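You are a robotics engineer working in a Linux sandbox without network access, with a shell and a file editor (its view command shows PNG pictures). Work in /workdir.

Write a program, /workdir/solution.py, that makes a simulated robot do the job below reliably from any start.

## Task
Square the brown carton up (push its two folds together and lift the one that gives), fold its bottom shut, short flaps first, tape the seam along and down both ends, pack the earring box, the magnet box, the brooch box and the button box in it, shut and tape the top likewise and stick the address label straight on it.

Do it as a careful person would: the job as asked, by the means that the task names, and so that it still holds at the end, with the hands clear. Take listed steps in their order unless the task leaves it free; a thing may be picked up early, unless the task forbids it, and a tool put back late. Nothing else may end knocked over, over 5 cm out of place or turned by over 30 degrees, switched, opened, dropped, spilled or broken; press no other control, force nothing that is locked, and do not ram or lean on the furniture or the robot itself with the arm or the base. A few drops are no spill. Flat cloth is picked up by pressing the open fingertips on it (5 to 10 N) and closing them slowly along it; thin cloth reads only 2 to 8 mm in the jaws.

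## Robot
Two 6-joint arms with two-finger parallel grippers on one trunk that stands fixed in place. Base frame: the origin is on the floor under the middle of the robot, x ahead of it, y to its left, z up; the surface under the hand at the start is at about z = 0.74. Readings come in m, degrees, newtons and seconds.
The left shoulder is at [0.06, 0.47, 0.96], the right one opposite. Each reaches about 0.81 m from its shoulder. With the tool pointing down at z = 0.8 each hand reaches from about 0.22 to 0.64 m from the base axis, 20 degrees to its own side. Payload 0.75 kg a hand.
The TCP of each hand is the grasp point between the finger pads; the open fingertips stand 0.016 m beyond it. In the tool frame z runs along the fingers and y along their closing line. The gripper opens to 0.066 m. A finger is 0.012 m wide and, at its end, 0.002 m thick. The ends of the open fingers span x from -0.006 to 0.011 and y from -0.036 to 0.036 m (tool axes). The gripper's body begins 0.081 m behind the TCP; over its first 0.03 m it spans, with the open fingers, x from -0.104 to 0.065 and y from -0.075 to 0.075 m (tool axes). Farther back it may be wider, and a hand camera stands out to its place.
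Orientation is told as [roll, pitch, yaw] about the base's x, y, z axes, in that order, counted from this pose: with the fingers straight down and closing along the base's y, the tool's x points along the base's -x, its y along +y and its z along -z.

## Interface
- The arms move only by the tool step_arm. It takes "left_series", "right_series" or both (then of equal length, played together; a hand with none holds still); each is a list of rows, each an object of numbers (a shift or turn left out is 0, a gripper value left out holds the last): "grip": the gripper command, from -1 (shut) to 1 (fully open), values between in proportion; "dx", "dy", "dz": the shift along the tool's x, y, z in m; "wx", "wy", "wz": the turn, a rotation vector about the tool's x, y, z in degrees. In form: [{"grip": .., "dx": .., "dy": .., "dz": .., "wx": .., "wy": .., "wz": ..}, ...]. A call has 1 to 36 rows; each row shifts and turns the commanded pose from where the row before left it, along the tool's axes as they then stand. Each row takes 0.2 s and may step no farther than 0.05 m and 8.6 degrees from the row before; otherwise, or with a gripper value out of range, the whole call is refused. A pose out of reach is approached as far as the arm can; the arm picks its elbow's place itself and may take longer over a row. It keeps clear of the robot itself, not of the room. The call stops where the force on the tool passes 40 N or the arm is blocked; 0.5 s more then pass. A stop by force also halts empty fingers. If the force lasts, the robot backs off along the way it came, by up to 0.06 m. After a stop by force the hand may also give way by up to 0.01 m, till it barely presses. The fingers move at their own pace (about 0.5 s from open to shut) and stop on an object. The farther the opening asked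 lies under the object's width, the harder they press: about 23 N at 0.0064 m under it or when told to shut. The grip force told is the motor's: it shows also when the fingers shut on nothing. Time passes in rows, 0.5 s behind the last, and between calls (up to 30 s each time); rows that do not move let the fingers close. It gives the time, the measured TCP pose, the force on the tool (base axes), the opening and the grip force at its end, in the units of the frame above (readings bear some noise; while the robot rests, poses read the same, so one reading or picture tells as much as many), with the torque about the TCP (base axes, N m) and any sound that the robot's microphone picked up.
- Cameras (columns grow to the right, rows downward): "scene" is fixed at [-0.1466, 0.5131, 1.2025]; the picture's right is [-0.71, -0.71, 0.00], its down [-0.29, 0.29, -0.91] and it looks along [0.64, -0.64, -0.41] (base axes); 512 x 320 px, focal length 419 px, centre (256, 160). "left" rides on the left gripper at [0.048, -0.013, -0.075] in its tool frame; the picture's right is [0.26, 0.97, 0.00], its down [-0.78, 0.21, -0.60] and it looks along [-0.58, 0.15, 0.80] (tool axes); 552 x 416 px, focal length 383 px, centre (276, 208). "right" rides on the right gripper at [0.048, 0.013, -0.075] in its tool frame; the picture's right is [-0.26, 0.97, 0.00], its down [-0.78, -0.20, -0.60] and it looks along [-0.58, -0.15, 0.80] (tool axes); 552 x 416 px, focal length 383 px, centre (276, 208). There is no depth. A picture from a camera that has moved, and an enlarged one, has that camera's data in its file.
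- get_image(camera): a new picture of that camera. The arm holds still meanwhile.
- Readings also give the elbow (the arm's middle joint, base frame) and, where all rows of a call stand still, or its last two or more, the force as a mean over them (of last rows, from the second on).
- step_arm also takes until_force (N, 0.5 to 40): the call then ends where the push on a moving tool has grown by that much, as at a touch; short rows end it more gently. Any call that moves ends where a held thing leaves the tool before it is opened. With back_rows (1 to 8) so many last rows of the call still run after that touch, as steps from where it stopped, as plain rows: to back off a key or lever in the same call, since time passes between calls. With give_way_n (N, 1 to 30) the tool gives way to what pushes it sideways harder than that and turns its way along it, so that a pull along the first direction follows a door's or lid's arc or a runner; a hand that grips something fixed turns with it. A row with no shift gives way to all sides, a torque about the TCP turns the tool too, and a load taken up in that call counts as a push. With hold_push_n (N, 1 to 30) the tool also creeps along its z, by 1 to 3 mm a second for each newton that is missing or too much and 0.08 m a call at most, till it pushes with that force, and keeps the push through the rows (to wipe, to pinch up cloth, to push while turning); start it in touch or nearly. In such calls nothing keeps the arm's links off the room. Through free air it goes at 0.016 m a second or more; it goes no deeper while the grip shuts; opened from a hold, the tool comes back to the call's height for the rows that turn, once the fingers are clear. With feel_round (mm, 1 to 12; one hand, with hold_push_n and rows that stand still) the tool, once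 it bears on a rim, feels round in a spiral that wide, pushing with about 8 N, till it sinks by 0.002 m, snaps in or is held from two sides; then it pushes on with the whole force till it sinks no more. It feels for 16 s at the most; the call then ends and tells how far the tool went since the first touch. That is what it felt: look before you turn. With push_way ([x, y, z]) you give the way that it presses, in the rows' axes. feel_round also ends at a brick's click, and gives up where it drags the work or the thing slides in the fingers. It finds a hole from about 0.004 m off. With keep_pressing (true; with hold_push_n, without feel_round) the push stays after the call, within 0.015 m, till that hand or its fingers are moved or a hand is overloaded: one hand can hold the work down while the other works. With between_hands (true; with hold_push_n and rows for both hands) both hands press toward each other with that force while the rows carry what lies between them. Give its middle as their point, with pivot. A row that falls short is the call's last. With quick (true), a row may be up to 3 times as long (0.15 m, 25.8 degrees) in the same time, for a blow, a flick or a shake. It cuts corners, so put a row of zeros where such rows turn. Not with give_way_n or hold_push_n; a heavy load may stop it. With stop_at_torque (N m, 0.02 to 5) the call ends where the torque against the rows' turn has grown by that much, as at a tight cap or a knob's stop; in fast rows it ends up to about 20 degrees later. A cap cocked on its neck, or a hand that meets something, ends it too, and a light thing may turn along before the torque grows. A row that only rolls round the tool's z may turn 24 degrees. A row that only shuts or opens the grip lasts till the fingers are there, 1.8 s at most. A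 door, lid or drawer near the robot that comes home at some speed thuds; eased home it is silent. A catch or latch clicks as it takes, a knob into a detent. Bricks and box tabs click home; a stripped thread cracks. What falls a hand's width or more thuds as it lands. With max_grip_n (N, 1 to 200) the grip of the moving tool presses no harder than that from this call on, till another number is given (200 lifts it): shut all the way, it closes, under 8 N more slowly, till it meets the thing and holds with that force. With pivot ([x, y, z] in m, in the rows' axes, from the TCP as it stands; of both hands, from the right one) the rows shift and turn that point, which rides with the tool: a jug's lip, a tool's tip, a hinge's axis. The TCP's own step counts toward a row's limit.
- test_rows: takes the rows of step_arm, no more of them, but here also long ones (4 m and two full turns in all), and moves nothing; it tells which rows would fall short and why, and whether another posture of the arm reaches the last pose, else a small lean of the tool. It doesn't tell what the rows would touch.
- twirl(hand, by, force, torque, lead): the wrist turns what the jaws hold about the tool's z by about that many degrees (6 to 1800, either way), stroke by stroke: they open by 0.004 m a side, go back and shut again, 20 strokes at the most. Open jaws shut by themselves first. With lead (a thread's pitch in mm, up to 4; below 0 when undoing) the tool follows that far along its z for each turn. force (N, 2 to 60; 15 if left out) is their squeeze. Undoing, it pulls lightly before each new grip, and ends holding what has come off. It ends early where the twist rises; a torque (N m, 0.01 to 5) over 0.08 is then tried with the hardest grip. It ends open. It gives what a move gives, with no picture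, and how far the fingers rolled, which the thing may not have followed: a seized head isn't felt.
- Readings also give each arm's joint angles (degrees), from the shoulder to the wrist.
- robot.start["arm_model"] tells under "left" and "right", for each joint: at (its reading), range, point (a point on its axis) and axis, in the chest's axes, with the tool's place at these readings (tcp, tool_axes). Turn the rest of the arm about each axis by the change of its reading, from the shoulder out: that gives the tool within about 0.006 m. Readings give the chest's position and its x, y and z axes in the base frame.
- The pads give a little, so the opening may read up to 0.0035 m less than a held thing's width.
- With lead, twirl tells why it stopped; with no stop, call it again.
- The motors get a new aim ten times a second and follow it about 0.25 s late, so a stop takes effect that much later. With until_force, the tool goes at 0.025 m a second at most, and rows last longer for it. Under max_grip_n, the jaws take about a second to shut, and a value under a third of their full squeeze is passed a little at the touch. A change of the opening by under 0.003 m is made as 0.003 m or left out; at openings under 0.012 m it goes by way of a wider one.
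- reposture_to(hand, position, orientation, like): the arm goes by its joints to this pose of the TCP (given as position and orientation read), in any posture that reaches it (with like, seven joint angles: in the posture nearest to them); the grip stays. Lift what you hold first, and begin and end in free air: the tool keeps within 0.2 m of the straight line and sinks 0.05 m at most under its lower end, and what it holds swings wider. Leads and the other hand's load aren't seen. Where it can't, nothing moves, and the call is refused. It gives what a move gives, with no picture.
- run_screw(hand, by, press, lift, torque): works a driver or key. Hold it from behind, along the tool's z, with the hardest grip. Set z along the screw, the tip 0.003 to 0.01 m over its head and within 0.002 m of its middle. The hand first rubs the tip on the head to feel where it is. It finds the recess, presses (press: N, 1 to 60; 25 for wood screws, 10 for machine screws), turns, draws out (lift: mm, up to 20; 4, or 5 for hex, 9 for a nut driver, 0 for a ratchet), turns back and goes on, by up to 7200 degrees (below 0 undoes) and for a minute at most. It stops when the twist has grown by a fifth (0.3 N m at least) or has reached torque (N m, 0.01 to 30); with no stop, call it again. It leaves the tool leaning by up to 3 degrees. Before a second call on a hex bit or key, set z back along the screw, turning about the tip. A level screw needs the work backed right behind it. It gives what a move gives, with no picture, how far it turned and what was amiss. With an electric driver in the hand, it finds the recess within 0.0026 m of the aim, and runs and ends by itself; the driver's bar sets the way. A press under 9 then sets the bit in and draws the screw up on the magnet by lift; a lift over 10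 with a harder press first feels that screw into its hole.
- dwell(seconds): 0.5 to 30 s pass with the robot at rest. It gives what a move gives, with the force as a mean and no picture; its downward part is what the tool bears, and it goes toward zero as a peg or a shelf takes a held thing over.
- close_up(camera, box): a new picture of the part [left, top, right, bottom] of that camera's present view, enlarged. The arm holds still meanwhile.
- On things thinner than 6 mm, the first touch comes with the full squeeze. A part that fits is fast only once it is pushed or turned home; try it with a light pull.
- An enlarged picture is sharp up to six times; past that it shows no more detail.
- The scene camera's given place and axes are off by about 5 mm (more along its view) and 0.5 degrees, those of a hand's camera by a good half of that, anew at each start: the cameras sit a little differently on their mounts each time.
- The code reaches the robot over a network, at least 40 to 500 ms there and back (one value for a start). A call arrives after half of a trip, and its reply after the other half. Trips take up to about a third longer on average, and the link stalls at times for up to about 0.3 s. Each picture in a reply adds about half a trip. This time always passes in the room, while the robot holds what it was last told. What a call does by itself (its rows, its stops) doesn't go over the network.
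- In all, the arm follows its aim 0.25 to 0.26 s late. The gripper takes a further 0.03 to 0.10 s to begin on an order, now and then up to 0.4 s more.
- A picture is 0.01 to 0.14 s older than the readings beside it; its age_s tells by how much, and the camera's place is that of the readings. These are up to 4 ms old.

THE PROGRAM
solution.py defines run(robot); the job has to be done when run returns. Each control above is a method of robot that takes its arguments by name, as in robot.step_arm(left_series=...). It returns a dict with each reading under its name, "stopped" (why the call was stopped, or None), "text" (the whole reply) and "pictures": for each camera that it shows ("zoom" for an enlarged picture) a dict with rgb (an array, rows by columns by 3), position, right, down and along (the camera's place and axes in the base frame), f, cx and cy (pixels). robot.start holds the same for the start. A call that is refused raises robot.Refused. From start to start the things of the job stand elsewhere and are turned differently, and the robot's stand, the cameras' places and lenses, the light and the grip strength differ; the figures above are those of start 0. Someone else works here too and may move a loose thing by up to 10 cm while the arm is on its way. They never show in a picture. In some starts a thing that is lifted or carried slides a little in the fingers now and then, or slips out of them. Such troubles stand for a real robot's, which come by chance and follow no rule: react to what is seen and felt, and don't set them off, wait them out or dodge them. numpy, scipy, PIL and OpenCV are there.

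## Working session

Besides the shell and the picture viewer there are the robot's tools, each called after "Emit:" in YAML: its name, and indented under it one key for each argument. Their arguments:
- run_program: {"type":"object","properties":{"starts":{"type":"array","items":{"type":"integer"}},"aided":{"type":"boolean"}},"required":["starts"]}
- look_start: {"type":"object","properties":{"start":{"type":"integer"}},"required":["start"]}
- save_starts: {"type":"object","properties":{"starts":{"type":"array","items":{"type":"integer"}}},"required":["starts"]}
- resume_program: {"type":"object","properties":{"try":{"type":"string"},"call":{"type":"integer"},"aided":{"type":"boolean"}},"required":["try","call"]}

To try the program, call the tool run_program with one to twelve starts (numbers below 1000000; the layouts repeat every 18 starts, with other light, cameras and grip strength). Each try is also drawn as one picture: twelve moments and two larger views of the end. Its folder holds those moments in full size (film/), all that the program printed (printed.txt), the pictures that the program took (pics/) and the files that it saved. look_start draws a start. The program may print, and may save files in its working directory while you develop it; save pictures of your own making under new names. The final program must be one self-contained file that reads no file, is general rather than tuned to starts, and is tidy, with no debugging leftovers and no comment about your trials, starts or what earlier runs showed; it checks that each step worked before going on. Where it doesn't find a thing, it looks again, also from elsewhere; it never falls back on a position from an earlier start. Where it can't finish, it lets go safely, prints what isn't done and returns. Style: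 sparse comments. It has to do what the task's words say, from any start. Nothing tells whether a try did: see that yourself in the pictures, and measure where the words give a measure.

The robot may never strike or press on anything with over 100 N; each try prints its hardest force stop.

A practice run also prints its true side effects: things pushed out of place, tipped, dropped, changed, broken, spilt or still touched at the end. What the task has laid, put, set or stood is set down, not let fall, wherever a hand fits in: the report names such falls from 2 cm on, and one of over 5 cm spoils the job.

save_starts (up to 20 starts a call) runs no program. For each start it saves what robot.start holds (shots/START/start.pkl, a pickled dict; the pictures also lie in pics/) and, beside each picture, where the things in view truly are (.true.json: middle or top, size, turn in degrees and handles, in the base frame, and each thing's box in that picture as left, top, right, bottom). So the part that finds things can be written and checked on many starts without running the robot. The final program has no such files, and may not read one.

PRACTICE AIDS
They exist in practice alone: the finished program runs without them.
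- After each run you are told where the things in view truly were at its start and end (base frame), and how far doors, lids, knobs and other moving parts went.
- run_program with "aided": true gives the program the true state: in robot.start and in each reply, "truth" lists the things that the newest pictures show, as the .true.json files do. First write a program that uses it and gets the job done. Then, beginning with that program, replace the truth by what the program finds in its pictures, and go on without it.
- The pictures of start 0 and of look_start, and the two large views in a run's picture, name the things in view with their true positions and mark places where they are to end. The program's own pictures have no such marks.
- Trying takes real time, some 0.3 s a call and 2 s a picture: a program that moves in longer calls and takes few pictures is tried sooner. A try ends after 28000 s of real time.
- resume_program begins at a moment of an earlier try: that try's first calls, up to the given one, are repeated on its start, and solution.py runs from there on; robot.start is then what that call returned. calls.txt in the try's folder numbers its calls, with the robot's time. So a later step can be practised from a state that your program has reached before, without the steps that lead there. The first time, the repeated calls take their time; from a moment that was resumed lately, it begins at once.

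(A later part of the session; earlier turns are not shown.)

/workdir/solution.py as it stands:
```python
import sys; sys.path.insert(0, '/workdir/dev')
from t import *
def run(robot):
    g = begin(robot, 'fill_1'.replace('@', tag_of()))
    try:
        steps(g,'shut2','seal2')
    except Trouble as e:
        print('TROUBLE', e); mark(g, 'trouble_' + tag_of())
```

```bash
cd /workdir; cat src/42_square.py src/45_tape.py src/48_label.py src/49_work.py
```

```text
    # ------------------------------------------------------------ squaring up

    def feel_table(self, hand, pose):
        """How far above the pose the fingers stand when they touch the table."""
        return -self.press(hand, pose, -4 * Z, pose.p)

    def scoop_way(self, carton, u, lean, level=(0, 0)):
        """The left fingers pin the rim of the undermost flap while a right finger lifts the fold that gives."""
        ground = carton.ground
        R = spin(0, 25) @ spin(1, -lean) @ DOWN
        pin = [ground @ with_point(R, vec(0.003 + 0.008 * np.sign(lean), -0.002, 0.016), vec(u, v, z + level[0]))
               for v, z in ((-0.131, 0.035), (-0.132, 0), (-0.131, 0.0065), (-0.117, 0.0065), (-0.116, -0.002))]

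        def finger(u, z, tilt=42):
            return ground @ with_point(spin(2, 90) @ spin(0, tilt) @ spin(2, 0) @ DOWN, TIP - 0.034 * Y, vec(u, -0.02, z + level[1]))

        arc = [finger(0.106 + 0.142 * np.cos(np.radians(a)), 0.003 + 0.142 * np.sin(np.radians(a)), 42 + 0.3 * a) for a in range(0, 46, 5)]
        return {'left': pin, 'right': [finger(0.275, 0.035), finger(0.275, 0.0008), finger(0.272, 0.003)] + arc + arc[-2:2:-1] + [finger(0.285, 0.04)]}

    def push_way(self, carton, azimuth, lean, level=(0, 0)):
        """The left fingers back one fold; the right ones push the other toward it and on past square."""
        ground = carton.ground
        R = spin(2, azimuth) @ spin(1, -lean) @ DOWN
        back = [ground @ with_point(R, TIP + 0.006 * X, vec(u, -0.025, z + level[0])) for u, z in ((-0.125, 0.04), (-0.12, 0.005), (-0.113, -0.001))]

        def fold(angle):
            return vec(0.107 + 0.152 * np.cos(np.radians(angle)), -0.025, 0.006 + level[1] + 0.15 * np.sin(np.radians(angle)))

        def finger(side, at):
            return ground @ with_point(spin(2, 90) @ spin(0, 28) @ DOWN, TIP + side * 0.0225 * Y, at)

        outer = lambda a, ahead=0.006: finger(-1, fold(a) - ahead * unit(fold(a) - fold(0) + 0.364 * X) - (0.006, 0, 0.015))
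        inner = lambda a, deep: finger(1, fold(a) + (max(a - 95, 0) * 0.0005 - 0.046, 0, -deep))
        first = max(carton.shear, 12)
        over = [inner(a, 0) for a in np.linspace(91, 135, 12)] + [inner(a, 0.002) for a in np.linspace(135, 80, 8)] + [inner(80, -0.045)]
        if first > 80:
            return {'right': [inner(first, -0.045), inner(first, 0.002)] + over}
        return {'left': back, 'right': [outer(first, -0.03) + 0.03 * Z, outer(first, -0.02)] + [outer(a) for a in np.linspace(first, 86, 14)] + over}

    SCOOPS = [(abs(u + 0.01) * 5 + lean / 200, u, lean) for u in (-0.01, -0.04, 0.02) for lean in (0, 20, 35, 44)]
    PUSHES = [(abs(azimuth) / 100 + (46 - lean) / 30, azimuth, lean) for azimuth in (0, 15, -15, 30) for lean in (46, 42)]

    def squarable(self, carton, spare):
        sheared = [carton.sheared(angle) for angle in (2, 135)]
        return (self.room_for(*sheared) > 0.003 + spare
                and all(self.choose(lambda *choices: way(carton, *choices), options, gap, ['carton', 'table'], {'carton': carton}, enough=0, least=0.05 + 35 * spare)
                        for way, options, gap in ((self.scoop_way, self.SCOOPS, {'left': 0, 'right': 0.066}),
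                                                  (self.push_way, self.PUSHES, {'left': 0, 'right': 0.045}))))

    def drag_way(self, start, shift, pivot=0.0, angle=0.0, lean=0.0):
        """The right fingertips drag the flat carton, as it would lie shifted by start; the left ones hold the point it turns about."""
        carton = self.carton
        ground, slope = carton.ground + start, np.sin(np.radians(carton.shear))
        stops = [ground.about(ground @ (pivot * X), Z * angle * s) + shift * s for s in np.linspace(0, 1, 7)]
        if self.room_for(*map(carton.laid, stops[::2])) < min(0.006, self.room_for(carton) - 0.001):
            return None
        tips = [stop @ with_point(spin(2, 90) @ DOWN, TIP, vec(0.19 * (slope < 0.9), 0, 0.007 + 0.15 * slope)) for stop in stops]
        ways = {'right': [tips[0] + 0.04 * Z] + tips}
        if angle:
            pin = with_point(spin(2, -90) @ spin(1, -lean) @ DOWN, TIP + 0.006 * X, ground @ vec(pivot, 0, 0.007 + (pivot + 0.105) * slope))
            ways['left'] = [pin + 0.04 * Z, pin]
        return ways

    def drag(self, *move):
        self.reach('carton', lambda: self.drag_way(0, *move), [(0,)], 'slide the carton', {'left': 0, 'right': 0.066}, ['table'])
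        ways, force = self.drag_way(0, *move), 7 if self.carton.shear < 60 else 5
        beyond = {hand: self.press(hand, poses[1], -force * Z, poses[1].p) for hand, poses in ways.items()}
        tips = ways['right'][1:]
        push = force * (0.4 * unit(tips[-1].p - tips[-2].p + 1e-9) - Z)
        self.move(right=[self.right.bearing(tip - beyond['right'] * Z, push) for tip in tips[1:]], step=0.01, twist=3, rest=2)
        self.things['carton'] = self.carton.laid(tips[-1] @ tips[0].inv @ self.carton.ground)
        self.lift_off(*ways)
        self.observe('carton')

    def lay_out(self):
        """Brings the flat carton to where both hands have room to square it up."""
        goal = None
        for attempt in range(12):
            carton = self.carton
            here = np.r_[carton.ground.p[:2], carton.yaw]
            there = goal is not None and norm((goal - here) * (1, 1, 0.003)) < 0.012
            if self.squarable(carton, 0 if there or attempt > 5 else 0.005):
                return
            if goal is None or not self.squarable(carton.laid(flat(*goal)), 0.002):
                places = sorted(np.array(list(product(np.arange(0.4, 0.48, 0.0075), np.arange(-0.21, 0, 0.02), range(-113, -75, 4)))),
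                                key=lambda place: norm((place - here) * (1, 1, 0.002)) + 0.06 * (abs(place[2] - here[2]) > 3))
                goal = next((place for spare in (0.01, 0.006, 0.002) for place in places if self.squarable(carton.laid(flat(*place)), spare)), None)
            if goal is None:
                break
            angle = goal[2] - here[2]
            options = [(0.6 * (1 - share) + np.hypot(dx, dy) * 3 + 0.2 * bool(dx or dy), vec(dx, dy, 0), 0, pivot, angle * share, lean)
                       for dx, dy, share, pivot, lean in product((0, -0.025, 0.025, -0.05, 0.05), (0, 0.04, 0.08), (1, 0.6, 0.3), (0.02, -0.07), (30, 46))]
            chosen = abs(angle) > 2 and self.choose(self.drag_way, options, 0.0, ['carton', 'table'], enough=0.4, least=0.05)
            if not chosen:
                self.drag(np.r_[(goal - here)[:2], 0])
            elif chosen[0][0].any():
                self.drag(chosen[0][0])
            else:
                self.drag(*chosen[0][1:])
        raise Trouble('there is no room to square the carton up')

    def lift_fold(self, level):
        self.lay_out()
        way = lambda *choices: self.scoop_way(self.carton, *choices, level)
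        choices = self.reach('carton', way, self.SCOOPS, 'lift a fold', {'left': 0, 'right': 0.066}, ['table'])
        for k, hand in enumerate(HANDS):
            level[k] += self.feel_table(hand, way(*choices)[hand][1])
        pin, scoop = way(*choices).values()
        self.move(left=pin[2] + 0.006 * Z, right=scoop[2] + 0.006 * Z)
        self.move(left=pin[2], right=scoop[2], rest=1)
        self.settle(*HANDS, within=0.001)
        self.move(left=pin[3], step=0.005, rest=1)
        self.press('left', pin[3] - 0.003 * Z, -9 * Z, pin[3] @ TIP)
        self.move(right=scoop[3], step=0.005, rest=1)
        self.move(right=scoop[4:], step=0.012, rest=1)
        self.move(left=[pin[2] + 0.008 * Z, pin[0]], rest=1)
        self.things['carton'] = self.carton.sheared(15)

    def push_folds(self, level):
        way = lambda *choices: self.push_way(self.carton, *choices, level)
        ways = way(*self.reach('carton', way, self.PUSHES, 'push the folds together', {'left': 0, 'right': 0.045}, ['table'],
                               lambda: {'carton': self.carton.sheared(min(self.carton.shear, 12))}))
        back, push = ways.get('left'), ways['right']
        self.move(left=back and back[1:], right=[push[1]] * 2, step=0.01, rest=1)
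        self.move(right=push[2:-20], step=0.015, rest=1)
        # Past square, only the friction under a firm downward push keeps the carton from sliding.
        tip = TIP + 0.0225 * Y
        beyond = self.press('right', push[-21], -14 * Z, push[-21] @ tip)
        self.things['carton'] = self.carton.sheared(91)
        if back:
            self.move(left=[back[1] + 0.01 * Z, back[0] - 0.12 * self.carton.pose.R[:, 0] + 0.02 * Z])
        self.move(right=[self.right.bearing(pose - beyond * Z, -force * Z, pose @ tip)
                         for pose, force in zip(push[-20:-9], np.interp(range(11), (4, 10), (14, 6)))], step=0.006, rest=1)
        self.call('dwell', seconds=5)
        self.move(right=push[-9:], step=0.015, rest=1)
        self.things['carton'] = self.carton.sheared(88)

    def square(self):
        level = [0.0, 0.0]
        for attempt in range(9):
            if abs(self.carton.shear - 90) < 3 + attempt:
                return
            (self.lift_fold if self.carton.shear < 8 else self.push_folds)(level)
            self.observe('carton')
        raise Trouble('the carton does not square up')

    # ------------------------------------------------------------ tape

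    def press(self, hand, pose, force, at):
        """Pushes at a point with that force, wherever the surface proves to be; gives its distance beyond the point."""
        arm, way, beyond = self.arms[hand], unit(force), 0.0
        for attempt in range(3):
            self.move(**{hand: arm.bearing(pose + beyond * way, force, at)}, step=0.008, rest=1)
            found = (arm.now @ pose.inv @ at - at) @ way
            if abs(found - beyond) < 0.002:
                break
            beyond = np.clip(found, -0.012, 0.018)
        return beyond

    def lift_off(self, *hands, height=0.04):
        self.move(**{hand: self.arms[hand].now + height * Z for hand in hands}, step=0.015, rest=1)

    def take_gun(self):
        arm = self.right

        def way(askew, tilt):
            pose = self.things['gun'].pose @ Pose((-0.05, -0.017, -0.005), spin(2, askew) @ spin(1, -tilt) @ spin(2, 180) @ DOWN)
            return {'right': [pose + 0.07 * Z, pose]}

        options = [(abs(askew) / 40 + (48 - tilt) / 40, askew, tilt) for askew in range(-12, 13, 3) for tilt in (48, 42)]
        for attempt in range(4):
            above, on = way(*self.reach('gun', way, options, 'pick the tape gun up', 0.055, ['table'], lambda: {'gun': None}))['right']
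            self.move(right=on, step=0.01, rest=1)
            if abs(self.grip('right', 0, rest=4, max_grip_n=200) - 0.022) < 0.005:
                self.hold('right', 'gun', self.things['gun'].at(arm.now @ GUN_GRIP.inv))
                arm.weight, arm.centre_of_mass = 4.5, GUN_GRIP.inv @ vec(0.03, 0, 0)
                self.move(right=on + 0.1 * Z, step=0.008, rest=2)
                if self.holds('right'):
                    return
            self.let_go('right', 0.055)
            self.lift_off('right', height=0.07)
            self.observe('gun')
        raise Trouble('the tape gun cannot be picked up')

    def return_gun(self):
        self.sight_gun()

        def way(dx, dy, askew):
            place = flat(*self.gun_home.p[:2] + (dx, dy), heading(self.gun_home.R[:, 0]) + askew, self.gun_home.p[2])
            hanging = place @ self.right.load[1].pose.inv
            if self.room_for(Thing(place, GUN), name='gun') > 0.005:
                return {'right': [hanging + 0.08 * Z, hanging + 0.02 * Z, hanging.about(hanging.p, place.R[:, 1] * 9)]}

        options = [(abs(a) / 60 + np.hypot(dx, dy) * 15, dx, dy, a)
                   for dx, dy, a in product((0, -0.02, 0.02), (0, -0.02, 0.02), range(-15, 16, 5))]
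        poses = way(*self.enter(way, options, 'put the tape gun back', touch=['table']))['right']
        self.settle('right')
        self.move(right=poses[1:], step=0.006, rest=2)
        self.let_go('right', 0.055)
        self.things['gun'].pose = flat(*self.things['gun'].pose.p[:2], self.things['gun'].yaw, self.gun_home.p[2])
        self.lift_off('right', height=0.08)
        self.observe('gun')

    def gun_way(self, *legs):
        """The right tool's poses, when the gun stands pitched over the seam with its roller at these places of the lid's frame."""
        return [self.carton.lid @ with_point(spin(1, pitch) @ spin(0, 90), ROLLER, vec(u, *(v or [0]), z)) @ self.right.load[1].pose.inv
                for leg in legs for u, z, pitch, *v in leg]

    def sight_gun(self):
        """Measures how the gun has come to lie in the fingers, holding it upright over the carton."""
        options = [(abs(pitch - 80) / 100 + z, u, z, pitch) for u, z, pitch in product((0.13, 0.05), (0.09, 0.12), (80, 60))]
        self.enter(lambda *stop: {'right': self.gun_way([stop])}, options, 'hold the gun up')
        self.observe('gun')

    def roll(self, leg, force, give=0.0):
        """Rolls along with a force in the lid's frame, under which the gun gives that much in the fingers."""
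        lid, poses = self.carton.lid, self.gun_way(leg)
        points, force = [lid @ vec(u, 0, z) for u, z, _ in leg], lid.R @ force
        give += np.clip(self.press('right', poses[0] + give * unit(force), force, points[0]), -0.002, 0.006)
        for pose, at in zip(poses, points):
            self.move(right=self.right.bearing(pose + give * unit(force), force, at), step=0.008, twist=4)
            print('     ', np.round(lid.inv @ at * 1000), np.round(lid.inv @ self.known('gun').pose @ ROLLER * 1000), round(give * 1000), self.right.gap, self.right.force)
            if norm(self.known('gun').pose @ ROLLER - at) > 0.03 or not 0.018 < self.right.gap < 0.026:
                raise Trouble('the tape gun is caught or lost')

    def steady(self, way, options, gap, force, gun_poses):
        """The left hand bears down on the carton, clear of the gun; way gives its axes, its point and the place for that."""
        def poses(*choices):
            R, point, at = way(*choices)
            on = self.carton.lid @ with_point(R, point, at)
            return {'left': [on + Z * (0.035 if at[1] else 0.08), on]}

        beside = self.right.track([self.right.goal] + gun_poses, self.right.q)[::2]
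        choices = self.enter(poses, options, 'hold the carton', gap, ['carton'], {'carton': self.carton.folded(0, 90)}, beside)
        self.settle('left')
        self.steadied = True
        self.press('left', poses(*choices)['left'][1], -force * Z, self.carton.lid @ way(*choices)[2])
        self.things['carton'] = self.carton.folded(0, 90)

    def hold_seam(self, gun_poses):
        options = [(abs(u + 0.06) * 10 + abs(lean - 42) / 50, u, lean) for u in (-0.06, -0.07) for lean in (42, 35, 50)]
        self.steady(lambda u, lean: (spin(1, -lean) @ DOWN, TIP + 0.006 * X, u * X), options, 0.066, 16, gun_poses)

    def hold_edge(self, gun_poses):
        """A fingertip would dig into the board, so the back of a finger lies on the upper edge."""
        def way(u, azimuth, lean, side):
            R = spin(2, azimuth) @ spin(1, -lean) @ DOWN @ spin(2, 90 * side)
            return R, vec(0.003, -0.015 * side, -0.016), vec(u, Carton.SIDE - 0.003, 0)

        options = [(abs(u) * 3 + (lean - 72) / 50 + (azimuth + 90) / 200, u, azimuth, lean, side)
                   for u, azimuth, lean, side in product((-0.02, 0, 0.03), (-45, -55, -65, -75), (72, 77), (1, -1))]
        self.steady(way, options, 0.0, 18, gun_poses)

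    def release(self):
        if self.steadied:
            self.steadied = False
            self.lift_off('left')

    def tear_off(self, poses):
        if not self.steadied:
            self.hold_edge(poses)
        self.unrolling = False
        for pose in poses:
            self.move(right=pose, step=0.008, twist=4)
            if 'snap' in self.reading['text']:
                break
        self.release()
        self.lift_off('right')

    def tape(self):
        """Up the far end, along the seam and down the near end; the roller goes round the edges in the air."""
        end, top = Carton.END + ROLLER_RADIUS, ROLLER_RADIUS
        start = [(end + 0.02, -0.042, 85)]
        up = [(end, z, 85) for z in (-0.042, -0.022, -0.003)]
        over = [(end, 0.026, 85), (0.086, 0.024, 82)]
        first = [(u, top, 81) for u in (0.086, 0.07, 0.05, 0.03)]
        second = [(0.03 - 0.03 * k, top, 81 - 9 * k) for k in range(5)]
        last = [(-0.09, top, 45), (-0.104, top, 40)]
        around = [(0.005 - end, top + 0.003, 39), (-end - 0.009, 0.01, 38), (-end - 0.006, -0.01, 38)]
        down = [(-end, z, 38) for z in (-0.012, -0.03, -0.045, -0.06, -0.076)]
        away = [(-0.133 - 0.005 * k, 0.011 * k - 0.07, min(40 + 3 * k, 60), -0.009 * k) for k in range(11)]
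        self.sight_gun()
        self.reach('carton', lambda: {'right': self.gun_way(start, up, over, first, second, around, down, away)}, [(0,)],
                   'tape the seam', None, ['table'], lambda: {'carton': self.carton.folded(0, 90)})
        self.hold_seam(self.gun_way(up, over, first))
        self.unrolling = True
        self.roll(up, -6 * X, 0.007)
        self.move(right=self.gun_way(over), step=0.008)
        self.roll(first, -11 * Z)
        self.release()
        self.withdraw('left')
        self.roll(second, -10 * Z, 0.002)
        self.hold_edge(self.gun_way(last, around, down, away))
        self.roll(last, -7 * Z, 0.002)
        self.move(right=self.gun_way(around), step=0.005)
        self.roll(down, 6 * X, 0.008)
        self.tear_off(self.gun_way(away))

    def tape_on(self, face, steps):
        """Whether tape, which is redder than the board, lies across the middle line of a face at all these steps along it."""
        grid = face @ np.array([[(step, v, 0) for v in (-0.01, 0.01, -0.055, 0.055)] for step in steps])
        patch = Thing(face @ Pose((np.mean(steps), 0, 0.005)), [((-np.ptp(steps) / 2, -0.06, 0), (np.ptp(steps) / 2, 0.06, 0))])
        found, views, cameras = np.zeros(len(steps), bool), [], (*HANDS, 'scene')
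        for attempt in range(4):
            for view in self.glance(patch, 0.03, cameras):
                if unit(view.pose.p - patch.pose.p) @ face.R[:, 2] > 0.25:
                    pixels, tones = view.project(grid), chroma(view)
                    red = view.sample(tones[..., 0] - tones[..., 1], pixels)
                    shown = view.shows(grid) & (view.sample(view.tints['brown'], pixels) > 0.3)
                    board = np.where(shown[:, 2:], red[:, 2:], -9).max(1)
                    found |= shown[:, :2].all(1) & (board > -9) & (red[:, :2].min(1) - board > 0.13)
                    print('      tape', view.name, np.round(red[:, :2].min(1) - board, 2), shown.sum(1))
                    views.append(view)
            if found.all() or attempt == 3:
                return found.all()
            cameras = self.look_at(patch, views, facing=face.R[:, 2])

    def is_taped(self):
        lid = self.carton.lid
        return self.tape_on(lid, np.linspace(-0.09, 0.09, 13)) and all(
            self.tape_on(lid @ Pose(end * Carton.END * X, spin(1, 90 * end)), end * vec(0.015, 0.027, 0.04)) for end in (-1, 1))

    def seal(self):
        roll = self.carton.roll
        self.bring(roll, [(abs(dx) * 15 + abs(dy) * 15, max(0.4, self.edge + 0.115) + dx, dy - 0.135, -42)
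                          for dx, dy in product((0, -0.015), (0, -0.015))])
        self.take_gun()
        self.tape()
        self.carton.taped |= {roll}
        try:
            self.things['carton'] = self.carton.folded(1, 90)
            self.observe('carton')
            self.return_gun()
            if not self.is_taped():
                raise Trouble('the tape does not cover the seam')
        except Exception:
            self.carton.taped -= {roll}
            raise

    # ------------------------------------------------------------ label

    def take_label(self):
        def way(tilt, twist):
            feeder = self.things['feeder'].pose
            on = feeder @ with_point(spin(2, 90) @ spin(1, tilt - 90) @ DOWN @ spin(2, twist), TIP, vec(0, -0.066, 0.075))
            return {'left': [on - 0.04 * feeder.R[:, 1] + 0.004 * Z, on]}

        options = [(abs(tilt - 22) / 50, tilt, twist) for tilt in (22, 28, 35) for twist in (90, -90)]
        before, on = way(*self.reach('feeder', way, options, 'take the label', 0.022))['left']
        self.move(left=on, step=0.008, rest=1)
        self.grip('left', 0, rest=4, max_grip_n=200)

    # ------------------------------------------------------------ the whole

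    def clear_boxes(self):
        for attempt in range(8):
            waiting = [name for name in BOXES if self.things[name].pose.p[1] < 0.195 or 
                       not self.can_take(name, 'left', True, {'carton': self.open_carton()}, 0.3 if attempt < 5 else 0.1)]
            if not waiting:
                return
            self.park(max(waiting, key=lambda name: self.things[name].pose.p[1] + bool(self.can_take(name, 'left'))))

    PACKING = [(abs(y - 0.04) * 4 + (0.385 - x) * 4 + abs(yaw + 84) / 150, x, y, yaw)
               for x, y, yaw in product((0.385, 0.37), (0.04, 0.03), (-84, -77))]

    def open_carton(self):
        return self.carton.sheared(90).resting(*self.PACKING[0][1:], 0).folded(0, -35).folded(1, 0).resting(*self.PACKING[0][1:], 0)

    def fill(self):
        self.bring(-180, self.PACKING, near=0.01)
        self.long_flaps(-75)
        heights = {1: 0.0, -1: 0.0}
        for name, side in zip(BOXES, (1, -1, 1, -1)):
            self.pack(name, side, heights[side])
            heights[side] += BOXES[name][2]
        for name in BOXES:
            del self.things[name]

    def steps(self):
        return [('clear', self.clear_boxes), ('square', self.square), ('stand', lambda: self.bring(0, self.bench())),
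                ('shut', lambda: self.shut(self.bench())), ('seal', self.seal), ('turn', lambda: self.bring(-180, self.bench())),
                ('fill', self.fill), ('shut2', lambda: self.shut(self.PACKING)), ('seal2', self.seal), ('label', self.take_label)]
```

```bash
cd /workdir; cat dev/go dev/h.py dev/dry dev/all dev/build.py dev/sub.py; cat dev/sv | head -40
```

```text
#!/bin/bash
# go CK 'python statements'  -> writes solution.py
cat > /workdir/solution.py <<EOF
import sys; sys.path.insert(0, '/workdir/dev')
from t import *
def run(robot):
    g = begin(robot, '$1'.replace('@', tag_of()))
    try:
$(echo "$2" | sed 's/^/        /')
    except Trouble as e:
        print('TROUBLE', e); mark(g, 'trouble_' + tag_of())
EOF
import re, sys, os, pickle, json, time, builtins, subprocess
sys.dont_write_bytecode = True
import glob, types
m = types.ModuleType('m'); sys.modules['m'] = m
_src = ''.join(open(f).read() for f in sorted(glob.glob('/workdir/src/*.py')))
import linecache; linecache.cache['m.py'] = (len(_src), None, _src.splitlines(True), 'm.py')
exec(compile(_src, 'm.py', 'exec'), m.__dict__)
from m import *
np.set_printoptions(precision=4, suppress=True, linewidth=200)
INRUN = '/runs/' in os.getcwd()
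_log = open('log.txt', 'w') if INRUN else None
def print(*a, **k): builtins.print(*a, **k, file=_log, flush=True)
m.print = print
_call = Rig.call
def call(s, name, **k):
    r = _call(s, name, **k); s.n = getattr(s, 'n', 0) + 1; note(s, r)
    if INRUN and name == 'step_arm' and not r.get('stopped'):
        with open('lag.txt', 'a') as f:
            for h, a in s.arms.items():
                if h + '_series' in k: f.write(' '.join(map(str, np.round(np.r_[s.n, a.side, a.inverse(a.command, a.read_q), a.read_q, a.force, r[h + '_torque'], a.drift, a.weight], 3))) + '\n')
    if r.get('stopped'): print('   STOP', s.n, r['stopped'][:150])
    extra = [l for l in r['text'].split('\n') if not l.startswith(('clock', 'left_', 'right_', 'left joints', 'right joints', 'chest', 'stops so far', 'taken', 'stopped')) and 'times; it has' not in l]
    if extra: print('   TEXT', s.n, extra)
    return r
Rig.call = call
_look = Rig.look
def look(s, name, box=None):
    v = _look(s, name, box); v.truth = {k: t for k, t in s.truth.items() if t['n'] == s.n}; v.n = s.n
    if INRUN:
        os.makedirs('v', exist_ok=True); pickle.dump(v, open(f'v/{s.n:03d}_{name}.pkl', 'wb'))
    return v
Rig.look = look
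def note(s, r):
    if not hasattr(s, 'truth'): s.truth = {}
    for t in r.get('truth') or []: s.truth[t['name'].replace('brown carton ', '')] = dict(t, n=getattr(s, 'n', 0))
def show(s, *hs):
    for h in hs or HANDS:
        a = s.arms[h]; T = a.now
        print(f"#{s.n} {h[0]} {np.round(T.p, 3)} err {np.round((T.p - a.goal.p) * 1000, 1)} {np.round(rotvec(T.R @ a.goal.R.T), 1)} F {np.round(a.force)} gap {a.gap} q {np.round(a.read_q).astype(int)}")
def state(s, tag=''):
    T = s.truth; c = T.get('brown carton')
    out = f"   {tag}#{s.n} carton {c['centre']} yaw {c['yaw']} tilt {c['tilt']}{'' if c['n'] == s.n else ' OLD'} " if c else f'   {tag}'
    for n, t in sorted(T.items(), key=lambda kv: kv[0].split()[1:] + kv[0].split()[:1]):
        if 'now' in t and t['n'] == s.n: out += ''.join(w[0] for w in n.split()[:2]) + f"={t['now']:.0f} "
    print(out)
def zoom_at(s, p, half):
    c = s.scene; u, v = c.project(p); r = c.f * half / ((p - c.pose.p) @ c.pose.R[:, 2])
    return s.look('scene', [max(0, u - 1.6 * r), max(0, v - r), min(512, u + 1.6 * r), min(320, v + r)])
class Stub: pass
Top = getattr(m, 'Job', None) or getattr(m, 'Seer', None) or Mover
def mark(s, name, **extra):
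    rb = s.robot; s.robot = Stub(); s.robot.start = getattr(s, 'start0', None)
    s.extra = dict(getattr(s, 'extra', {}), **extra)
    pickle.dump(s, open(f'/workdir/ck/{name}.pkl', 'wb')); pickle.dump(s, open(f'ck_{name}.pkl', 'wb')); s.robot = rb
    print('MARK', name, 'call', s.n, os.path.basename(os.getcwd()))
def begin(robot, name=None):
    if name:
        s = pickle.load(open(name if '/' in name else f'/workdir/ck/{name}.pkl', 'rb')); s.robot = robot; s.__class__ = Top
        if robot is None: s.robot = Stub()
        s.robot.start = s.start0
        for a in s.arms.values(): a.__dict__ = dict(Arm(a.name, s.start0['arm_model'][a.name]).__dict__, **a.__dict__)
        for a in s.arms.values():
            a.camera = Camera(s.start0['pictures'][a.name]); a.lens = Pose(s.start0[a.name + '_position'], rpy(*s.start0[a.name + '_orientation'])).inv @ a.camera.pose
        for t in getattr(s, 'things', {}).values():
            if isinstance(t, Carton) and not hasattr(t, 'taped'): t.taped = frozenset()
        s.things = {**getattr(s, 'things', {}), **fixtures(s)}
        for t in s.things.values(): t.outlines = {}
        for k in BOXES:
            if k in s.things and not isinstance(s.things[k], Box): s.things[k] = Box(k, s.things[k].pose)
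        if 'gun' in s.things: s.things['gun'].parts = GUN
        for a in s.arms.values():
            if a.load and a.load[0] == 'gun': a.load[1].parts = GUN; a.load[1].outlines = {}
    else:
        s = Top(robot); s.n = 0; s.start0 = robot.start; s.extra = {}; note(s, robot.start)
    return s
def fresh():
    st = pickle.load(open('/workdir/shots/0/start.pkl', 'rb')); rb = Stub(); rb.start = st
    s = Top(rb); s.start0 = st; s.n = 0; s.extra = {}; s.truth = {}
    return s
def last(k=1): return subprocess.getoutput(f'/workdir/dev/L {k}')
def views(run=None):
    run = run or last()
    if '/' not in run: run = '/workdir/runs/' + run
    V = {int(os.path.basename(f).split('_')[0]): pickle.load(open(f, 'rb')) for f in sorted(glob.glob(run + '/v/*.pkl'))}
    for v in V.values():
        if not hasattr(v, 'free'): v.free = np.where(v.clear, 9, 0).astype(np.float32)
    return dict(sorted(V.items()))
def sheet(ims, cols=3, scale=1.0, out='/workdir/tmp/m.png', labels=None):
    from PIL import Image, ImageDraw
    L = []
    for i, a in enumerate(ims):
        lab = labels[i] if labels else ''
        if hasattr(a, 'rgb'): lab = lab or f'{getattr(a, "n", "")} {getattr(a, "name", "")}'; a = a.rgb
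        im = Image.fromarray(a).convert('RGB'); im = im.resize((int(im.width * scale), int(im.height * scale)), Image.LANCZOS)
        ImageDraw.Draw(im).text((3, 3), lab, fill=(255, 255, 0)); L.append(im)
    w = max(i.width for i in L); rows = [L[i:i + cols] for i in range(0, len(L), cols)]; hs = [max(i.height for i in r) for r in rows]
    W = Image.new('RGB', (w * min(cols, len(L)), sum(hs)))
    for j, r in enumerate(rows):
        for i, im in enumerate(r): W.paste(im, (i * w, sum(hs[:j])))
    W.save(out)
def up(v, k):
    w = Stub(); w.rgb = cv2.resize(cv2.convertScaleAbs(v.rgb, alpha=1.25), None, fx=k, fy=k, interpolation=cv2.INTER_CUBIC); w.v = v; w.k = k; w.n = getattr(v, 'n', ''); w.name = getattr(v, 'name', '')
    return w
def line(w, P, col=(255, 0, 0), closed=False):
    P = np.asarray(P)
    if (((P - w.v.pose.p) @ w.v.pose.R[:, 2]) < 0.005).any(): return
    uv = (w.v.project(P) + 0.5) * w.k - 0.5
    cv2.polylines(w.rgb, [np.round(np.clip(uv, -9000, 9000) * 16).astype(np.int32)], closed, col, 1, cv2.LINE_AA, 4)
def cuboid(w, T, lo, hi, col=(255, 0, 0)):
    for z in (lo[2], hi[2]): line(w, T @ np.array([[lo[0], lo[1], z], [hi[0], lo[1], z], [hi[0], hi[1], z], [lo[0], hi[1], z]]), col, True)
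    for x in (lo[0], hi[0]):
        for y in (lo[1], hi[1]): line(w, T @ np.array([[x, y, lo[2]], [x, y, hi[2]]]), col)
def tpose(t): return Pose(t['centre'], turn(Z * t['yaw']))
def cam_mount(g, hand):
    a0 = Pose(g.start0[hand + '_position'], rpy(*g.start0[hand + '_orientation']))
    return a0.inv @ Camera(g.start0['pictures'][hand]).pose @ g.arms[hand].mount
def shot(g, hand, p, half):
    a = g.arms[hand]; v = Camera(g.start0['pictures'][hand]); v.pose = a.now @ cam_mount(g, hand)
    c = v.project(p); r = v.f * half / norm(p - v.pose.p)
    return g.look(hand, [max(0, c[0] - 1.33 * r), max(0, c[1] - r), min(552, c[0] + 1.33 * r), min(416, c[1] + r)])
def gaze(g, hand, R, at, dist):
    """tool pose with axes R whose camera sees `at` between the fingertips"""
    M = cam_mount(g, hand); d = unit(vec(-0.012, 0, 0.016) - M.p)
    return Pose(at - R @ (M.p + d * dist), R)
def rect(v, T, z, x0, x1, y0, y1, res=0.0005, grid=0.02):
    xs = np.arange(x0, x1, res); ys = np.arange(y1, y0, -res)
    P = np.stack([*np.meshgrid(xs, ys), np.full((len(ys), len(xs)), z)], -1)
    uv = v.project(T @ P).astype(np.float32)
    im = cv2.remap(cv2.convertScaleAbs(v.rgb, alpha=1.25), uv[..., 0], uv[..., 1], cv2.INTER_LINEAR)
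    if grid:
        for x in np.arange(np.ceil(x0 / grid), x1 / grid) * grid:
            c = int(round((x - x0) / res)); im[::3, min(c, im.shape[1] - 1)] = (0, 255, 255); cv2.putText(im, f'{x*1000:.0f}', (c + 1, 9), 0, 0.3, (255, 255, 0))
        for y in np.arange(np.ceil(y0 / grid), y1 / grid) * grid:
            c = int(round((y1 - y) / res)); im[min(c, im.shape[0] - 1), ::3] = (0, 255, 255); cv2.putText(im, f'{y*1000:.0f}', (0, c - 1), 0, 0.3, (255, 255, 0))
    return im
DRY = bool(os.environ.get('DRY'))
if DRY:
    _play = Rig.play
    def play(s, tracks, **k):
        for h, t in tracks.items():
            a = s.arms[h]; Q = np.array([a.q] + t); mg = [a.margin(q) for q in Q]; i = int(np.argmin(mg))
            jump = np.abs(np.diff(Q, axis=0)).max()
            flag = mg[i] < 3 or jump > 14 or np.abs(Q[:, 4]).min() < 8
            if flag or os.environ['DRY'] == '2': builtins.print(f"#{s.n + 1} {h[0]} n={len(t)} end {np.round(Q[-1]).astype(int)} margin {mg[i]:.0f} at {np.round(Q[i]).astype(int)} jump {jump:.0f} q5min {np.abs(Q[:, 4]).min():.0f} {'<<<' if flag else ''}")
        return _play(s, tracks, **k)
    Rig.play = play
    def call(s, name, **k):
        s.n += 1
        for a in s.arms.values(): a.read_q = a.q - a.offset; a.read = a.forward(a.read_q)
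        return dict(s.reading, stopped=None, text='', pictures={n: s.start0['pictures'][k.get('camera', 'scene')] for n in ('left', 'right', 'scene', 'zoom')})
    Rig.call = call
    _rep = Rig.reposture
    def mark(s, name, **k):
        if 'LAYOUT' in os.environ: pickle.dump(s, open(f"/workdir/ck/dry_{name.rsplit('_', 1)[0]}_{os.environ['LAYOUT']}.pkl", 'wb'))
    def show(*a): pass
    def state(*a): pass
def why(g, hand, poses, gap=None, touch=(), instead=None, beside=()):
    a = g.arms[hand]; out = []
    for q in a.postures(poses[0]):
        qs = a.track(poses, q); c, r = a.body(qs, each(gap, hand)); worst = []
        for name, t in {**g.things, **(instead or {})}.items():
            if not t: continue
            d = Solid(t.blocks()).distance(c.reshape(-1, 3)).reshape(len(c), -1) - r
            if name in touch: d = d[:, :27]
            worst.append((round(d.min() * 1000), name, int(d.min(0).argmin()), f'{d.min(1).argmin()}/{len(qs)}'))
        o = g.arms[HANDS[1 - HANDS.index(hand)]]
        for k, oq in enumerate(beside): d = between((c, r), o.body(oq)) - 0.01; worst.append((round(d.min() * 1000), 'arm', int(d.min(0).argmin()), k))
        k = int(np.argmin([a.margin(x) for x in qs]))
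        out.append(f'm {a.margin(qs):.0f} {np.round(qs[k]).astype(int)} q5 {np.abs(qs[:, 4]).min():.0f} {min(worst)}')
    return ' | '.join(out)
def short(o): return re.sub(r'<bound method Job.(\w+) of [^>]*>>', r'\1', short_(o))
def short_(o): return re.sub(r'np.(?:float|int)64\(([^)]*)\)', r'\1', re.sub(r'(\.\d{3})\d+', r'\1', str(o)))
_enter = Mover.enter
def enter_(s, way, options, what, gap=None, touch=(), instead=None, beside=(), **k):
    t0 = time.process_time(); keep = Mover.choose; got = []
    def choose(*a, **kk):
        r = keep(*a, **kk); Mover.choose = keep
        if r:
            sc = {h[0]: (round(s.arms[h].margin(qs)), round(1000 * Room(s, h, touch, instead, beside).clearance(qs, each(gap, h)).min())) for h, qs in r[1].items()}
            print(f'#{s.n} {what}:', short(r[0]), str(sc).replace("'", ''), f'{time.process_time() - t0:.0f}s')
        else:
            shown = 0
            for o in sorted(options, key=lambda o: o[0]):
                w = way(*o[1:])
                if w and shown < 3:
                    shown += 1
                    for h, p in w.items(): print('  WHY', what, short(o), h, why(s, h, p, gap, touch, instead, beside))
        return r
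    Mover.choose = choose
    return _enter(s, way, options, what, gap, touch, instead, beside, **k)
Mover.enter = enter_
_path = Room.path
def path_(s, a, b, margin, u, n):
    r = _path(s, a, b, margin, u, n); c = s.clearance(np.array([a, b])) * 1000
    if (r is None and u) or (r and c.min() < -6): print(f'   path {s.arm.name} {margin} {"FAILED" if r is None else len(r)} ends {c.round()}')
    return r
Room.path = path_
#!/bin/bash
cd /workdir/tmp; DRY=${1:-1} python3 -B -c "
import runpy; runpy.run_path('/workdir/solution.py')['run'](None); print('dry ok')" 2>&1 | tail -${2:-25} | cut -c1-220
#!/usr/bin/env python3
# all [-v] layouts... : dry run of the whole job
import sys, os; os.environ['DRY']='1'; os.environ['OMP_NUM_THREADS']='1'; os.environ['OPENBLAS_NUM_THREADS']='1'; sys.path.insert(0,'/workdir/dev')
from t import *
import io, contextlib, traceback
from multiprocessing import Pool
a=sys.argv[1:]; last_='label'
first_='clear'
if a and a[0][0].isalpha(): last_=a.pop(0)
if a and a[0][0].isalpha(): first_,last_=last_,a.pop(0)
def one(n):
    out=io.StringIO(); t0=time.time()
    with contextlib.redirect_stdout(out):
        os.environ['LAYOUT']=str(n); g=begin(None,f'see_{n}'); names=[k for k,_ in g.steps()]
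        if first_!='clear':
            ck=f'dry_{names[names.index(first_)-1]}_{n}'
            if not os.path.exists(f'/workdir/ck/{ck}.pkl'): return f'{n}: no checkpoint'
            g=begin(None,ck)
        try: steps(g,first_,last_); end='ok'
        except Trouble as e: end=str(e)
        except Exception: end=traceback.format_exc()[-600:]
    s=out.getvalue(); open(f'/workdir/tmp/dry_{n}.txt','w').write(s)
    L=s.split('\n'); step=[l for l in L if l.startswith('==')][-1]
    return f'{n}: {step} {end} ({time.time()-t0:.0f}s)'+''.join('\n     '+l[:210] for l in [l for l in L if 'WHY' in l][-int(os.environ.get('W',2)):] if end!='ok')
with Pool(2) as p:
    for r in p.imap(one,[int(x) for x in a] or range(18)): builtins.print(r,flush=True)
import glob,sys
src=''.join(open(f).read() for f in sorted(glob.glob('/workdir/src/*.py')))
open('/workdir/dev/m.py','w').write(src)
if len(sys.argv)>1: open('/workdir/solution.py','w').write(src)
def sub(f,a,b,n=1):
    f = f if '/' in f else __import__('glob').glob(f'/workdir/src/{f}*')[0]
    s=open(f).read(); assert a in s,(f,a); open(f,'w').write(s.replace(a,b,n))
#!/usr/bin/env python3
# sv [-r run] [-c cols] [-s scale] [n ...]   sheet of saved views (default last 6)
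import sys; sys.path.insert(0,'/workdir/dev')
from h import *
a=sys.argv[1:];o={'-r':None,'-c':3,'-s':0.9}
while a and a[0] in o: o[a[0]]=a[1];a=a[2:]
V=views(o['-r']);ks=sorted(V)
sel=ks[int(a[0]):] if a and a[0][0]=='-' else ([int(x) for x in a] or ks[-6:])
sheet([V[k] for k in sel if k in V],int(o['-c']),float(o['-s']))
```

```bash
cd /workdir; cat dev/t.py | cut -c1-260; cat solution.py; tail -60 runs/075_start1/log.txt | cut -c1-200
```

```text
"""truth helpers"""
from h import *
WALLS = ['brown carton', 'right wall', 'back wall', 'left wall']; SIDES = ['front', 'right', 'back', 'left']
def true_carton(T, guess, n=None):
    T = {k: t for k, t in T.items() if n is None or t['n'] >= n}
    c = guess.at(guess.pose); pts = []
    for k in range(4):
        if WALLS[k] in T:
            pts.append((3 * k, T[WALLS[k]]['centre']))
            if k: c.angles[0] = 180 - T[WALLS[k]]['now'] if k == 2 else T[WALLS[k]]['now']
        for e, end in enumerate(('bottom', 'top')):
            t = T.get(f'{SIDES[k]} {end} flap')
            if t: pts.append((3 * k + 1 + e, t['centre'])); c.angles[1 + k + 4 * e] = t['now']
    if len(pts) < 3: return None
    L = c.at(Pose(0 * Z)).blocks(); A = np.array([L[i].pose.p for i, _ in pts]); B = np.array([p for _, p in pts])
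    def res(x): return np.r_[((Pose(x[:3], turn(x[3:]) @ guess.pose.R) @ A) - B).ravel(), x[3:] * 1e-6]
    r = least_squares(res, np.r_[guess.pose.p, 0, 0, 0], x_scale=[0.01] * 3 + [3] * 3); x = r.x
    c.pose = Pose(x[:3], turn(x[3:]) @ guess.pose.R); c.miss = np.abs(r.fun).max()
    return c
def true_thing(g, name, n=None):
    T = g.truth
    if name == 'carton': return true_carton(T, g.things.get('carton') or Carton(Pose((0.4, -0.1, 0.8), spin(2, -90) @ spin(0, 90))), n)
    t = T.get({'gun': 'red tape gun', 'feeder': 'address label', 'leaflet': 'carton leaflet'}.get(name, name))
    if not t or (n is not None and t['n'] < n): return None
    P = tpose(t)
    if name in BOXES: return Box(name, P @ Pose(-Z * BOXES[name][2] / 2, spin(2, 90 * (name[:2] == 'br'))))
    if name == 'gun': return Thing(P, GUN)
    if name == 'feeder': return Thing(flat(*(P @ vec(0, 0.026, 0))[:2], t['yaw']), FEEDER)
    if name == 'leaflet': return leaflet(flat(*(P @ vec(0, -0.099, 0))[:2], t['yaw'] + 90))
def world(g, flat_carton=True):
    g.things = fixtures(g)
    for name in [*BOXES, 'gun', 'feeder', 'leaflet'] + ['carton'] * flat_carton:
        t = true_thing(g, name)
        if t: g.things[name] = t
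        elif name == 'leaflet': g.things[name] = leaflet(flat(0.618 + 0.05 * (g.truth['address label']['centre'][0] > 0.61), -0.2, 0))
        else: print('no truth for', name)
    foot = g.things['leaflet'].pose
    if not hasattr(g, 'gun_home'): g.gun_home = g.things['gun'].pose
    g.edge = 0.255 + 0.05 * (g.truth['address label']['centre'][0] > 0.61)
    g.depth = float(np.clip((foot @ vec(0, -0.13 - foot.p[1], 0))[0] - 0.19, 0.385, 0.44))
def describe(c):
    if isinstance(c, Carton): return f'{ints(c.middle.p * 1000)} yaw {c.yaw:.0f} roll {heading(c.pose.R[2, [2, 1]]):.0f} {ints(c.angles)}'
    return f'{ints(c.pose.p * 1000)} yaw {c.yaw:.0f}'
def find_gauge(g):
    A = []
    for name in ['carton', *BOXES]:
        T = true_thing(g, name)
        if T is None or name not in g.things: continue
        for loc in ([(0, 0, 0.013)] if name in BOXES else [(-0.1, -0.075, 0.1), (0.25, -0.075, 0.1), (-0.1, -0.075, -0.1), (0.25, -0.075, -0.1)]):
            A.append((T.pose @ vec(*loc), g.things[name].pose @ vec(*loc)))
    if len(A) < 5: return
    A = np.array(A); R = Rotation.align_vectors(A[:, 1] - A[:, 1].mean(0), A[:, 0] - A[:, 0].mean(0))[0].as_matrix()
    g.gauge = Pose(A[:, 1].mean(0) - R @ A[:, 0].mean(0), R)
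def ints(v): return str(np.round(v).astype(int).tolist()).replace(', ', ',')
def versus(g, name, n):
    if not hasattr(g, 'gauge') or not g.truth: return ''
    try: T = true_thing(g, name, n)
    except Exception as e: return repr(e)
    if T is None: return 'no truth'
    mine = g.known(name); T = T.at(g.gauge @ T.pose)
    if g.holder(name):
        t = g.truth['red tape gun' if name == 'gun' else name]
        return 'err ' + ints((mine.pose @ (Z * (BOXES[name][2] / 2 if name in BOXES else 0)) - g.gauge @ vec(*t['centre'])) * 1000)
    s = 'err ' + ints((mine.middle.p - T.middle.p) * 1000) + f' {wrap(mine.yaw - T.yaw, 90):.1f}'
    if name == 'carton': s += ' ' + ints(mine.angles - T.angles) * bool(np.abs(mine.angles - T.angles).max() > 5)
    elif name in BOXES and g.truth[name]['tilt'] > 2: s += f" TILT {g.truth[name]['tilt']}"
    return s
_fit = Fit.__init__; _best = Seer.best_fit; LAST = {}
def fit_(f, *a, **k): _fit(f, *a, **k); LAST['fit'] = f
Fit.__init__ = fit_
def best_(g, *a, **k): LAST['fit'] = f = _best(g, *a, **k); return f
Seer.best_fit = best_
def logged(f):
    def w(g, name, *a, **k):
        if DRY: return True
        n = g.n + 1; old = g.known(name); t0 = time.process_time()
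        try: r = f(g, name, *a, **k)
        finally:
            F = LAST['fit']; new = g.known(name); d = np.abs(new.corner_points() - old.corner_points()).max() * 1000
            print(f"   {f.__name__[:3]} #{n}-{g.n} {name} {describe(new)} d{d:.0f} a{F.agreement:.2f}/{len(F.hits)} s{F.doubt[:3].max() * 1000:.1f}", versus(g, name, n), f'{time.process_time() - t0:.0f}s')
        if r is False: print('   MOVED?')
        return r
    return w
Seer.observe = logged(Seer.observe); Seer.unmoved = logged(Seer.unmoved)
def tag_of(): return os.path.basename(os.getcwd()).split('start')[-1] if INRUN else 'dry'
if DRY:
    _grip = Rig.grip
    def grip(g, hand, gap, **k):
        _grip(g, hand, gap, **k); a = g.arms[hand]
        if gap == 0:
            for name, t in g.things.items():
                if name in BOXES and norm(t.pose.p - a.now.p) < 0.04: gap = t.size[1]
                if name == 'gun' and norm(t.pose.p - a.now.p) < 0.08: gap = 0.0218
        a.gap = gap; return gap
    Rig.grip = grip
    def press(g, hand, pose, force, at): g.move(**{hand: pose}); return 0.0
    Job.press = press
    Seer.glance = lambda *a, **k: []
    Job.is_taped = lambda g: True

def steps(g, first, last=None):
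    S = [('see', lambda: (g.explore(), find_gauge(g)))] + g.steps(); names = [n for n, _ in S]
    for name, f in S[names.index(first):names.index(last or names[-1]) + 1]:
        print('==', name, g.n); f(); mark(g, f'{name}_{tag_of()}')
def spy(g, *names):
    for name in names:
        def wrap_(f, name=name):
            def w(s, *a, **k):
                r = f(s, *a, **k)
                if not DRY:
                    n = s.n + 1; zoom_at(s, s.carton.lid.p, 0.15); c = true_thing(s, 'carton', n); t = s.truth.get('red tape gun'); e = ''
                    if s.holder('gun') and t['n'] >= n: e = 'gun true-model ' + ints(s.carton.lid.R.T @ (s.gauge @ vec(*t['centre']) - s.known('gun').pose.p) * 1000) + ' roller ' + ints(s.carton.lid.inv @ (s.known('gun').pose @ ROLLER) * 1000)
                    print(f'   {name} -> {r} #{s.n}', c and describe(c.at(s.gauge @ c.pose)), 'F', ints(s.left.force), ints(s.right.force), 'gap', s.right.gap, e)
                return r
            return w
        setattr(Job, name, wrap_(getattr(Job, name)))
def gun_state(g, tag=''):
    if DRY: return
    n = g.n + 1; g.look('right'); t = g.truth['red tape gun']; T = g.right.now; M = T @ GUN_GRIP.inv
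    c, h = M.inv @ vec(*t['centre']), M.inv @ vec(*t['handles'][0]); d = c - h
    print(f"   gun {tag} #{g.n} {'OLD' if t['n'] < n else ''} centre in model {np.round(c * 1000)} droop {np.degrees(np.arctan2(-d[2], d[0])):.1f} inplane {np.degrees(np.arctan2(d[1], d[0])) - 10.2:.1f} gap {g.right.gap} t {g.reading['clock']}")
def landmarks(g, run):
    V = list(views(run).values())[:23]
    for v in V: v.pose = g.scene.pose if v.name == 'scene' else g.arms[v.name].true_camera(v.told, v.read_q)
    F = [features(v) for v in V]; P, S = link_features(V, F, 0.005); D = []; W = []
    for i, p, u, w in S:
        f = F[int(i)]; k = np.abs(f[0] - (u, w)).sum(1).argmin()
        if norm(V[int(i)].project(P[int(p)]) - (u, w)) < 1.5: D.append(f[1][k]); W.append(P[int(p)])
    return np.array(W), np.array(D)
def locate(v, L):
    px, d = features(v); W, D = L
    cost = 2 - 2 * d @ D.T; cost[np.linalg.norm(px[:, None] - v.project(W)[None], axis=2) > 60] = 9
    k = cost.argmin(1); ok = cost.min(1) < 0.25; A, B = W[k[ok]], px[ok]; p0 = v.pose
    K = np.array([[v.f, 0, v.centre[0]], [0, v.f, v.centre[1]], [0, 0, 1]])
    if ok.sum() < 8: return None
    good, r, t, inl = cv2.solvePnPRansac(A, B, K, None, reprojectionError=1.5, iterationsCount=3000)
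    if not good: return None
    inl = inl[:, 0]; r, t = cv2.solvePnPRefineLM(A[inl], B[inl], K, None, r, t)
    return Pose(t[:, 0], cv2.Rodrigues(r)[0]).inv, len(inl)
import sys; sys.path.insert(0, '/workdir/dev')
from t import *
def run(robot):
    g = begin(robot, 'fill_1'.replace('@', tag_of()))
    try:
        steps(g,'shut2','seal2')
    except Trouble as e:
        print('TROUBLE', e); mark(g, 'trouble_' + tag_of())
   unm #666-668 carton [385,32,792] yaw -86 roll -180 [87,90,90,90,90,5,85,2,90] d1 a0.85/258 s1.1 err [-1,0,0] 0.2  0s
   obs #676-678 carton [386,32,792] yaw -86 roll -179 [88,90,90,90,90,49,87,51,91] d3 a0.90/274 s1.7 err [0,-1,0] 0.2  1s
MARK shut2_1 call 678 075_start1
== seal2 678
#678 move the carton: [(0.4, -0.135, -42), (1, 20, 30, 180)] {l: (25, 20), r: (38, 39)} 0s
   unm #683-685 carton [386,32,792] yaw -86 roll -179 [88,90,90,90,90,49,87,51,91] d0 a0.20/181 s1.8 err [7,-19,-11] 4.6  0s
   MOVED?
   obs #686-688 carton [383,51,795] yaw -90 roll -178 [87,90,90,90,90,60,81,30,84] d34 a0.61/208 s1.5 err [5,0,-8] 0.4 [0,0,0,0,0,9,-8,-21,-5] 2s
#688 move the carton: [(0.4, -0.135, -42), (1, 20, 15, 180)] {l: (25, 19), r: (40, 39)} 0s
   unm #691-693 carton [383,51,794] yaw -90 roll -178 [87,90,90,90,90,59,81,31,84] d3 a0.52/189 s1.2 err [0,0,2] 0.3 [0,0,0,0,0,8,-7,-21,-5] 0s
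   obs #701-703 carton [399,-134,792] yaw -44 roll 180 [88,90,90,90,90,48,81,51,90] d21 a0.81/132 s1.3 err [0,-1,0] -0.1 [0,0,0,0,0,-3,-7,0,1] 0s
#703 pick the tape gun up: [0, 42] {r: (15, 28)} 0s
   unm #706-708 gun [490,-444,772] yaw 25 d1 a0.86/56 s1.1 err [3,-3,0] 0.9 0s
#713 hold the gun up: [0.13, 0.09, 80] {r: (57, 39)} 0s
   obs #716-719 gun [511,-237,1082] yaw -49 d6 a0.74/111 s1.2 err [2,-4,-1] 1s
#719 tape the seam: [] {r: (25, 25)} 0s
   unm #723-723 carton [400,-134,792] yaw -44 roll 180 [88,90,90,90,90,51,81,52,90] d3 a0.87/105 s1.8 err [0,-1,0] 0.1 [0,0,0,0,0,0,-7,1,1] 0s
#724 hold the carton: [-0.06, 42] {l: (27, 20)} 0s
   TEXT 727 ['heard: rip']
      [121.  -0. -42.] [114.   1. -41.] 7 0.0218 [16.8  1.2 -3.9]
   TEXT 729 ['heard: rip']
      [121.  -0. -22.] [113.  -1. -24.] 7 0.0222 [  5.8  -2.4 -11.7]
   TEXT 730 ['heard: rip']
      [121.  -0.  -3.] [112.  -1.  -5.] 7 0.0222 [  4.8  -2.6 -11.5]
   TEXT 731 ['heard: rip']
      [86.  0. 12.] [88.  2. 13.] 0 0.0218 [ 4.   0.7 14.7]
   TEXT 734 ['heard: rip']
      [70.  0. 12.] [74. -1. 13.] 0 0.0218 [9.8 5.8 4.9]
   TEXT 735 ['heard: rip']
      [50.  0. 12.] [55. -1. 13.] 0 0.0218 [9.4 5.9 4.8]
   TEXT 736 ['heard: rip']
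      [30. -0. 12.] [35. -4. 14.] 0 0.0218 [6.3 1.9 2.5]
      [30. -0. 12.] [30. -5. 14.] 0 0.0218 [3.5 2.3 2.9]
   TEXT 742 ['heard: rip']
      [ 0.  0. 12.] [ 7.  1. 13.] 0 0.0218 [-3.1 -8.4  4.6]
   TEXT 743 ['heard: rip']
      [-30.  -0.  12.] [-23.  -1.  12.] 0 0.0218 [-2.  -9.9  3.5]
   TEXT 744 ['heard: rip']
      [-60.  -0.  12.] [-54.  -2.  11.] 0 0.0218 [ -1.4 -10.9   2. ]
   TEXT 745 ['heard: rip']
      [-90.  -0.  12.] [-86.  -1.   9.] 0 0.0218 [  0.5 -12.8   1.8]
#745 hold the carton: [-0.02, -55, 72, -1] {l: (8, 12)} 0s
      [-90.  -0.  12.] [-89.  -0.   9.] 2 0.0218 [ 0.1  4.1 -2.3]
   TEXT 752 ['heard: rip']
      [-104.    0.   12.] [-101.   -1.    9.] 2 0.0218 [  0.3 -14.9   0.6]
   TEXT 754 ['heard: rip']
      [-121.    0.  -12.] [-105.   -2.  -12.] 14 0.0226 [-4.3  6.9 -6.8]
   TEXT 758 ['heard: rip']
      [-121.    0.  -30.] [-104.   -2.  -29.] 14 0.0226 [-4.5  2.9  0.6]
   TEXT 759 ['heard: snap, rip']
      [-121.    0.  -45.] [-104.   -2.  -45.] 14 0.0226 [-5.   5.   0.2]
   TEXT 760 ['heard: rip']
      [-121.    0.  -60.] [-104.   -1.  -59.] 14 0.0226 [-4.6  5.   0.8]
   TEXT 761 ['heard: rip']
      [-121.    0.  -76.] [-103.   -1.  -74.] 14 0.0226 [-4.8 -8.7  1.9]
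   TEXT 767 ['heard: snap']
   TEXT 773 ["left hand out of reach, approached as far as the arm can: row 28 (row 28: the arm would meet the robot's body; short by 0.032 m and 7.0 degrees)"]
   obs #770-774 carton [400,-134,792] yaw -44 roll 180 [88,90,90,90,90,90,90,90,90] d0 a0.88/80 s4.7 err [-2,3,0] 0.1  3s
TROUBLE a move stopped short: out of reach
MARK trouble_1 call 774 075_start1
```

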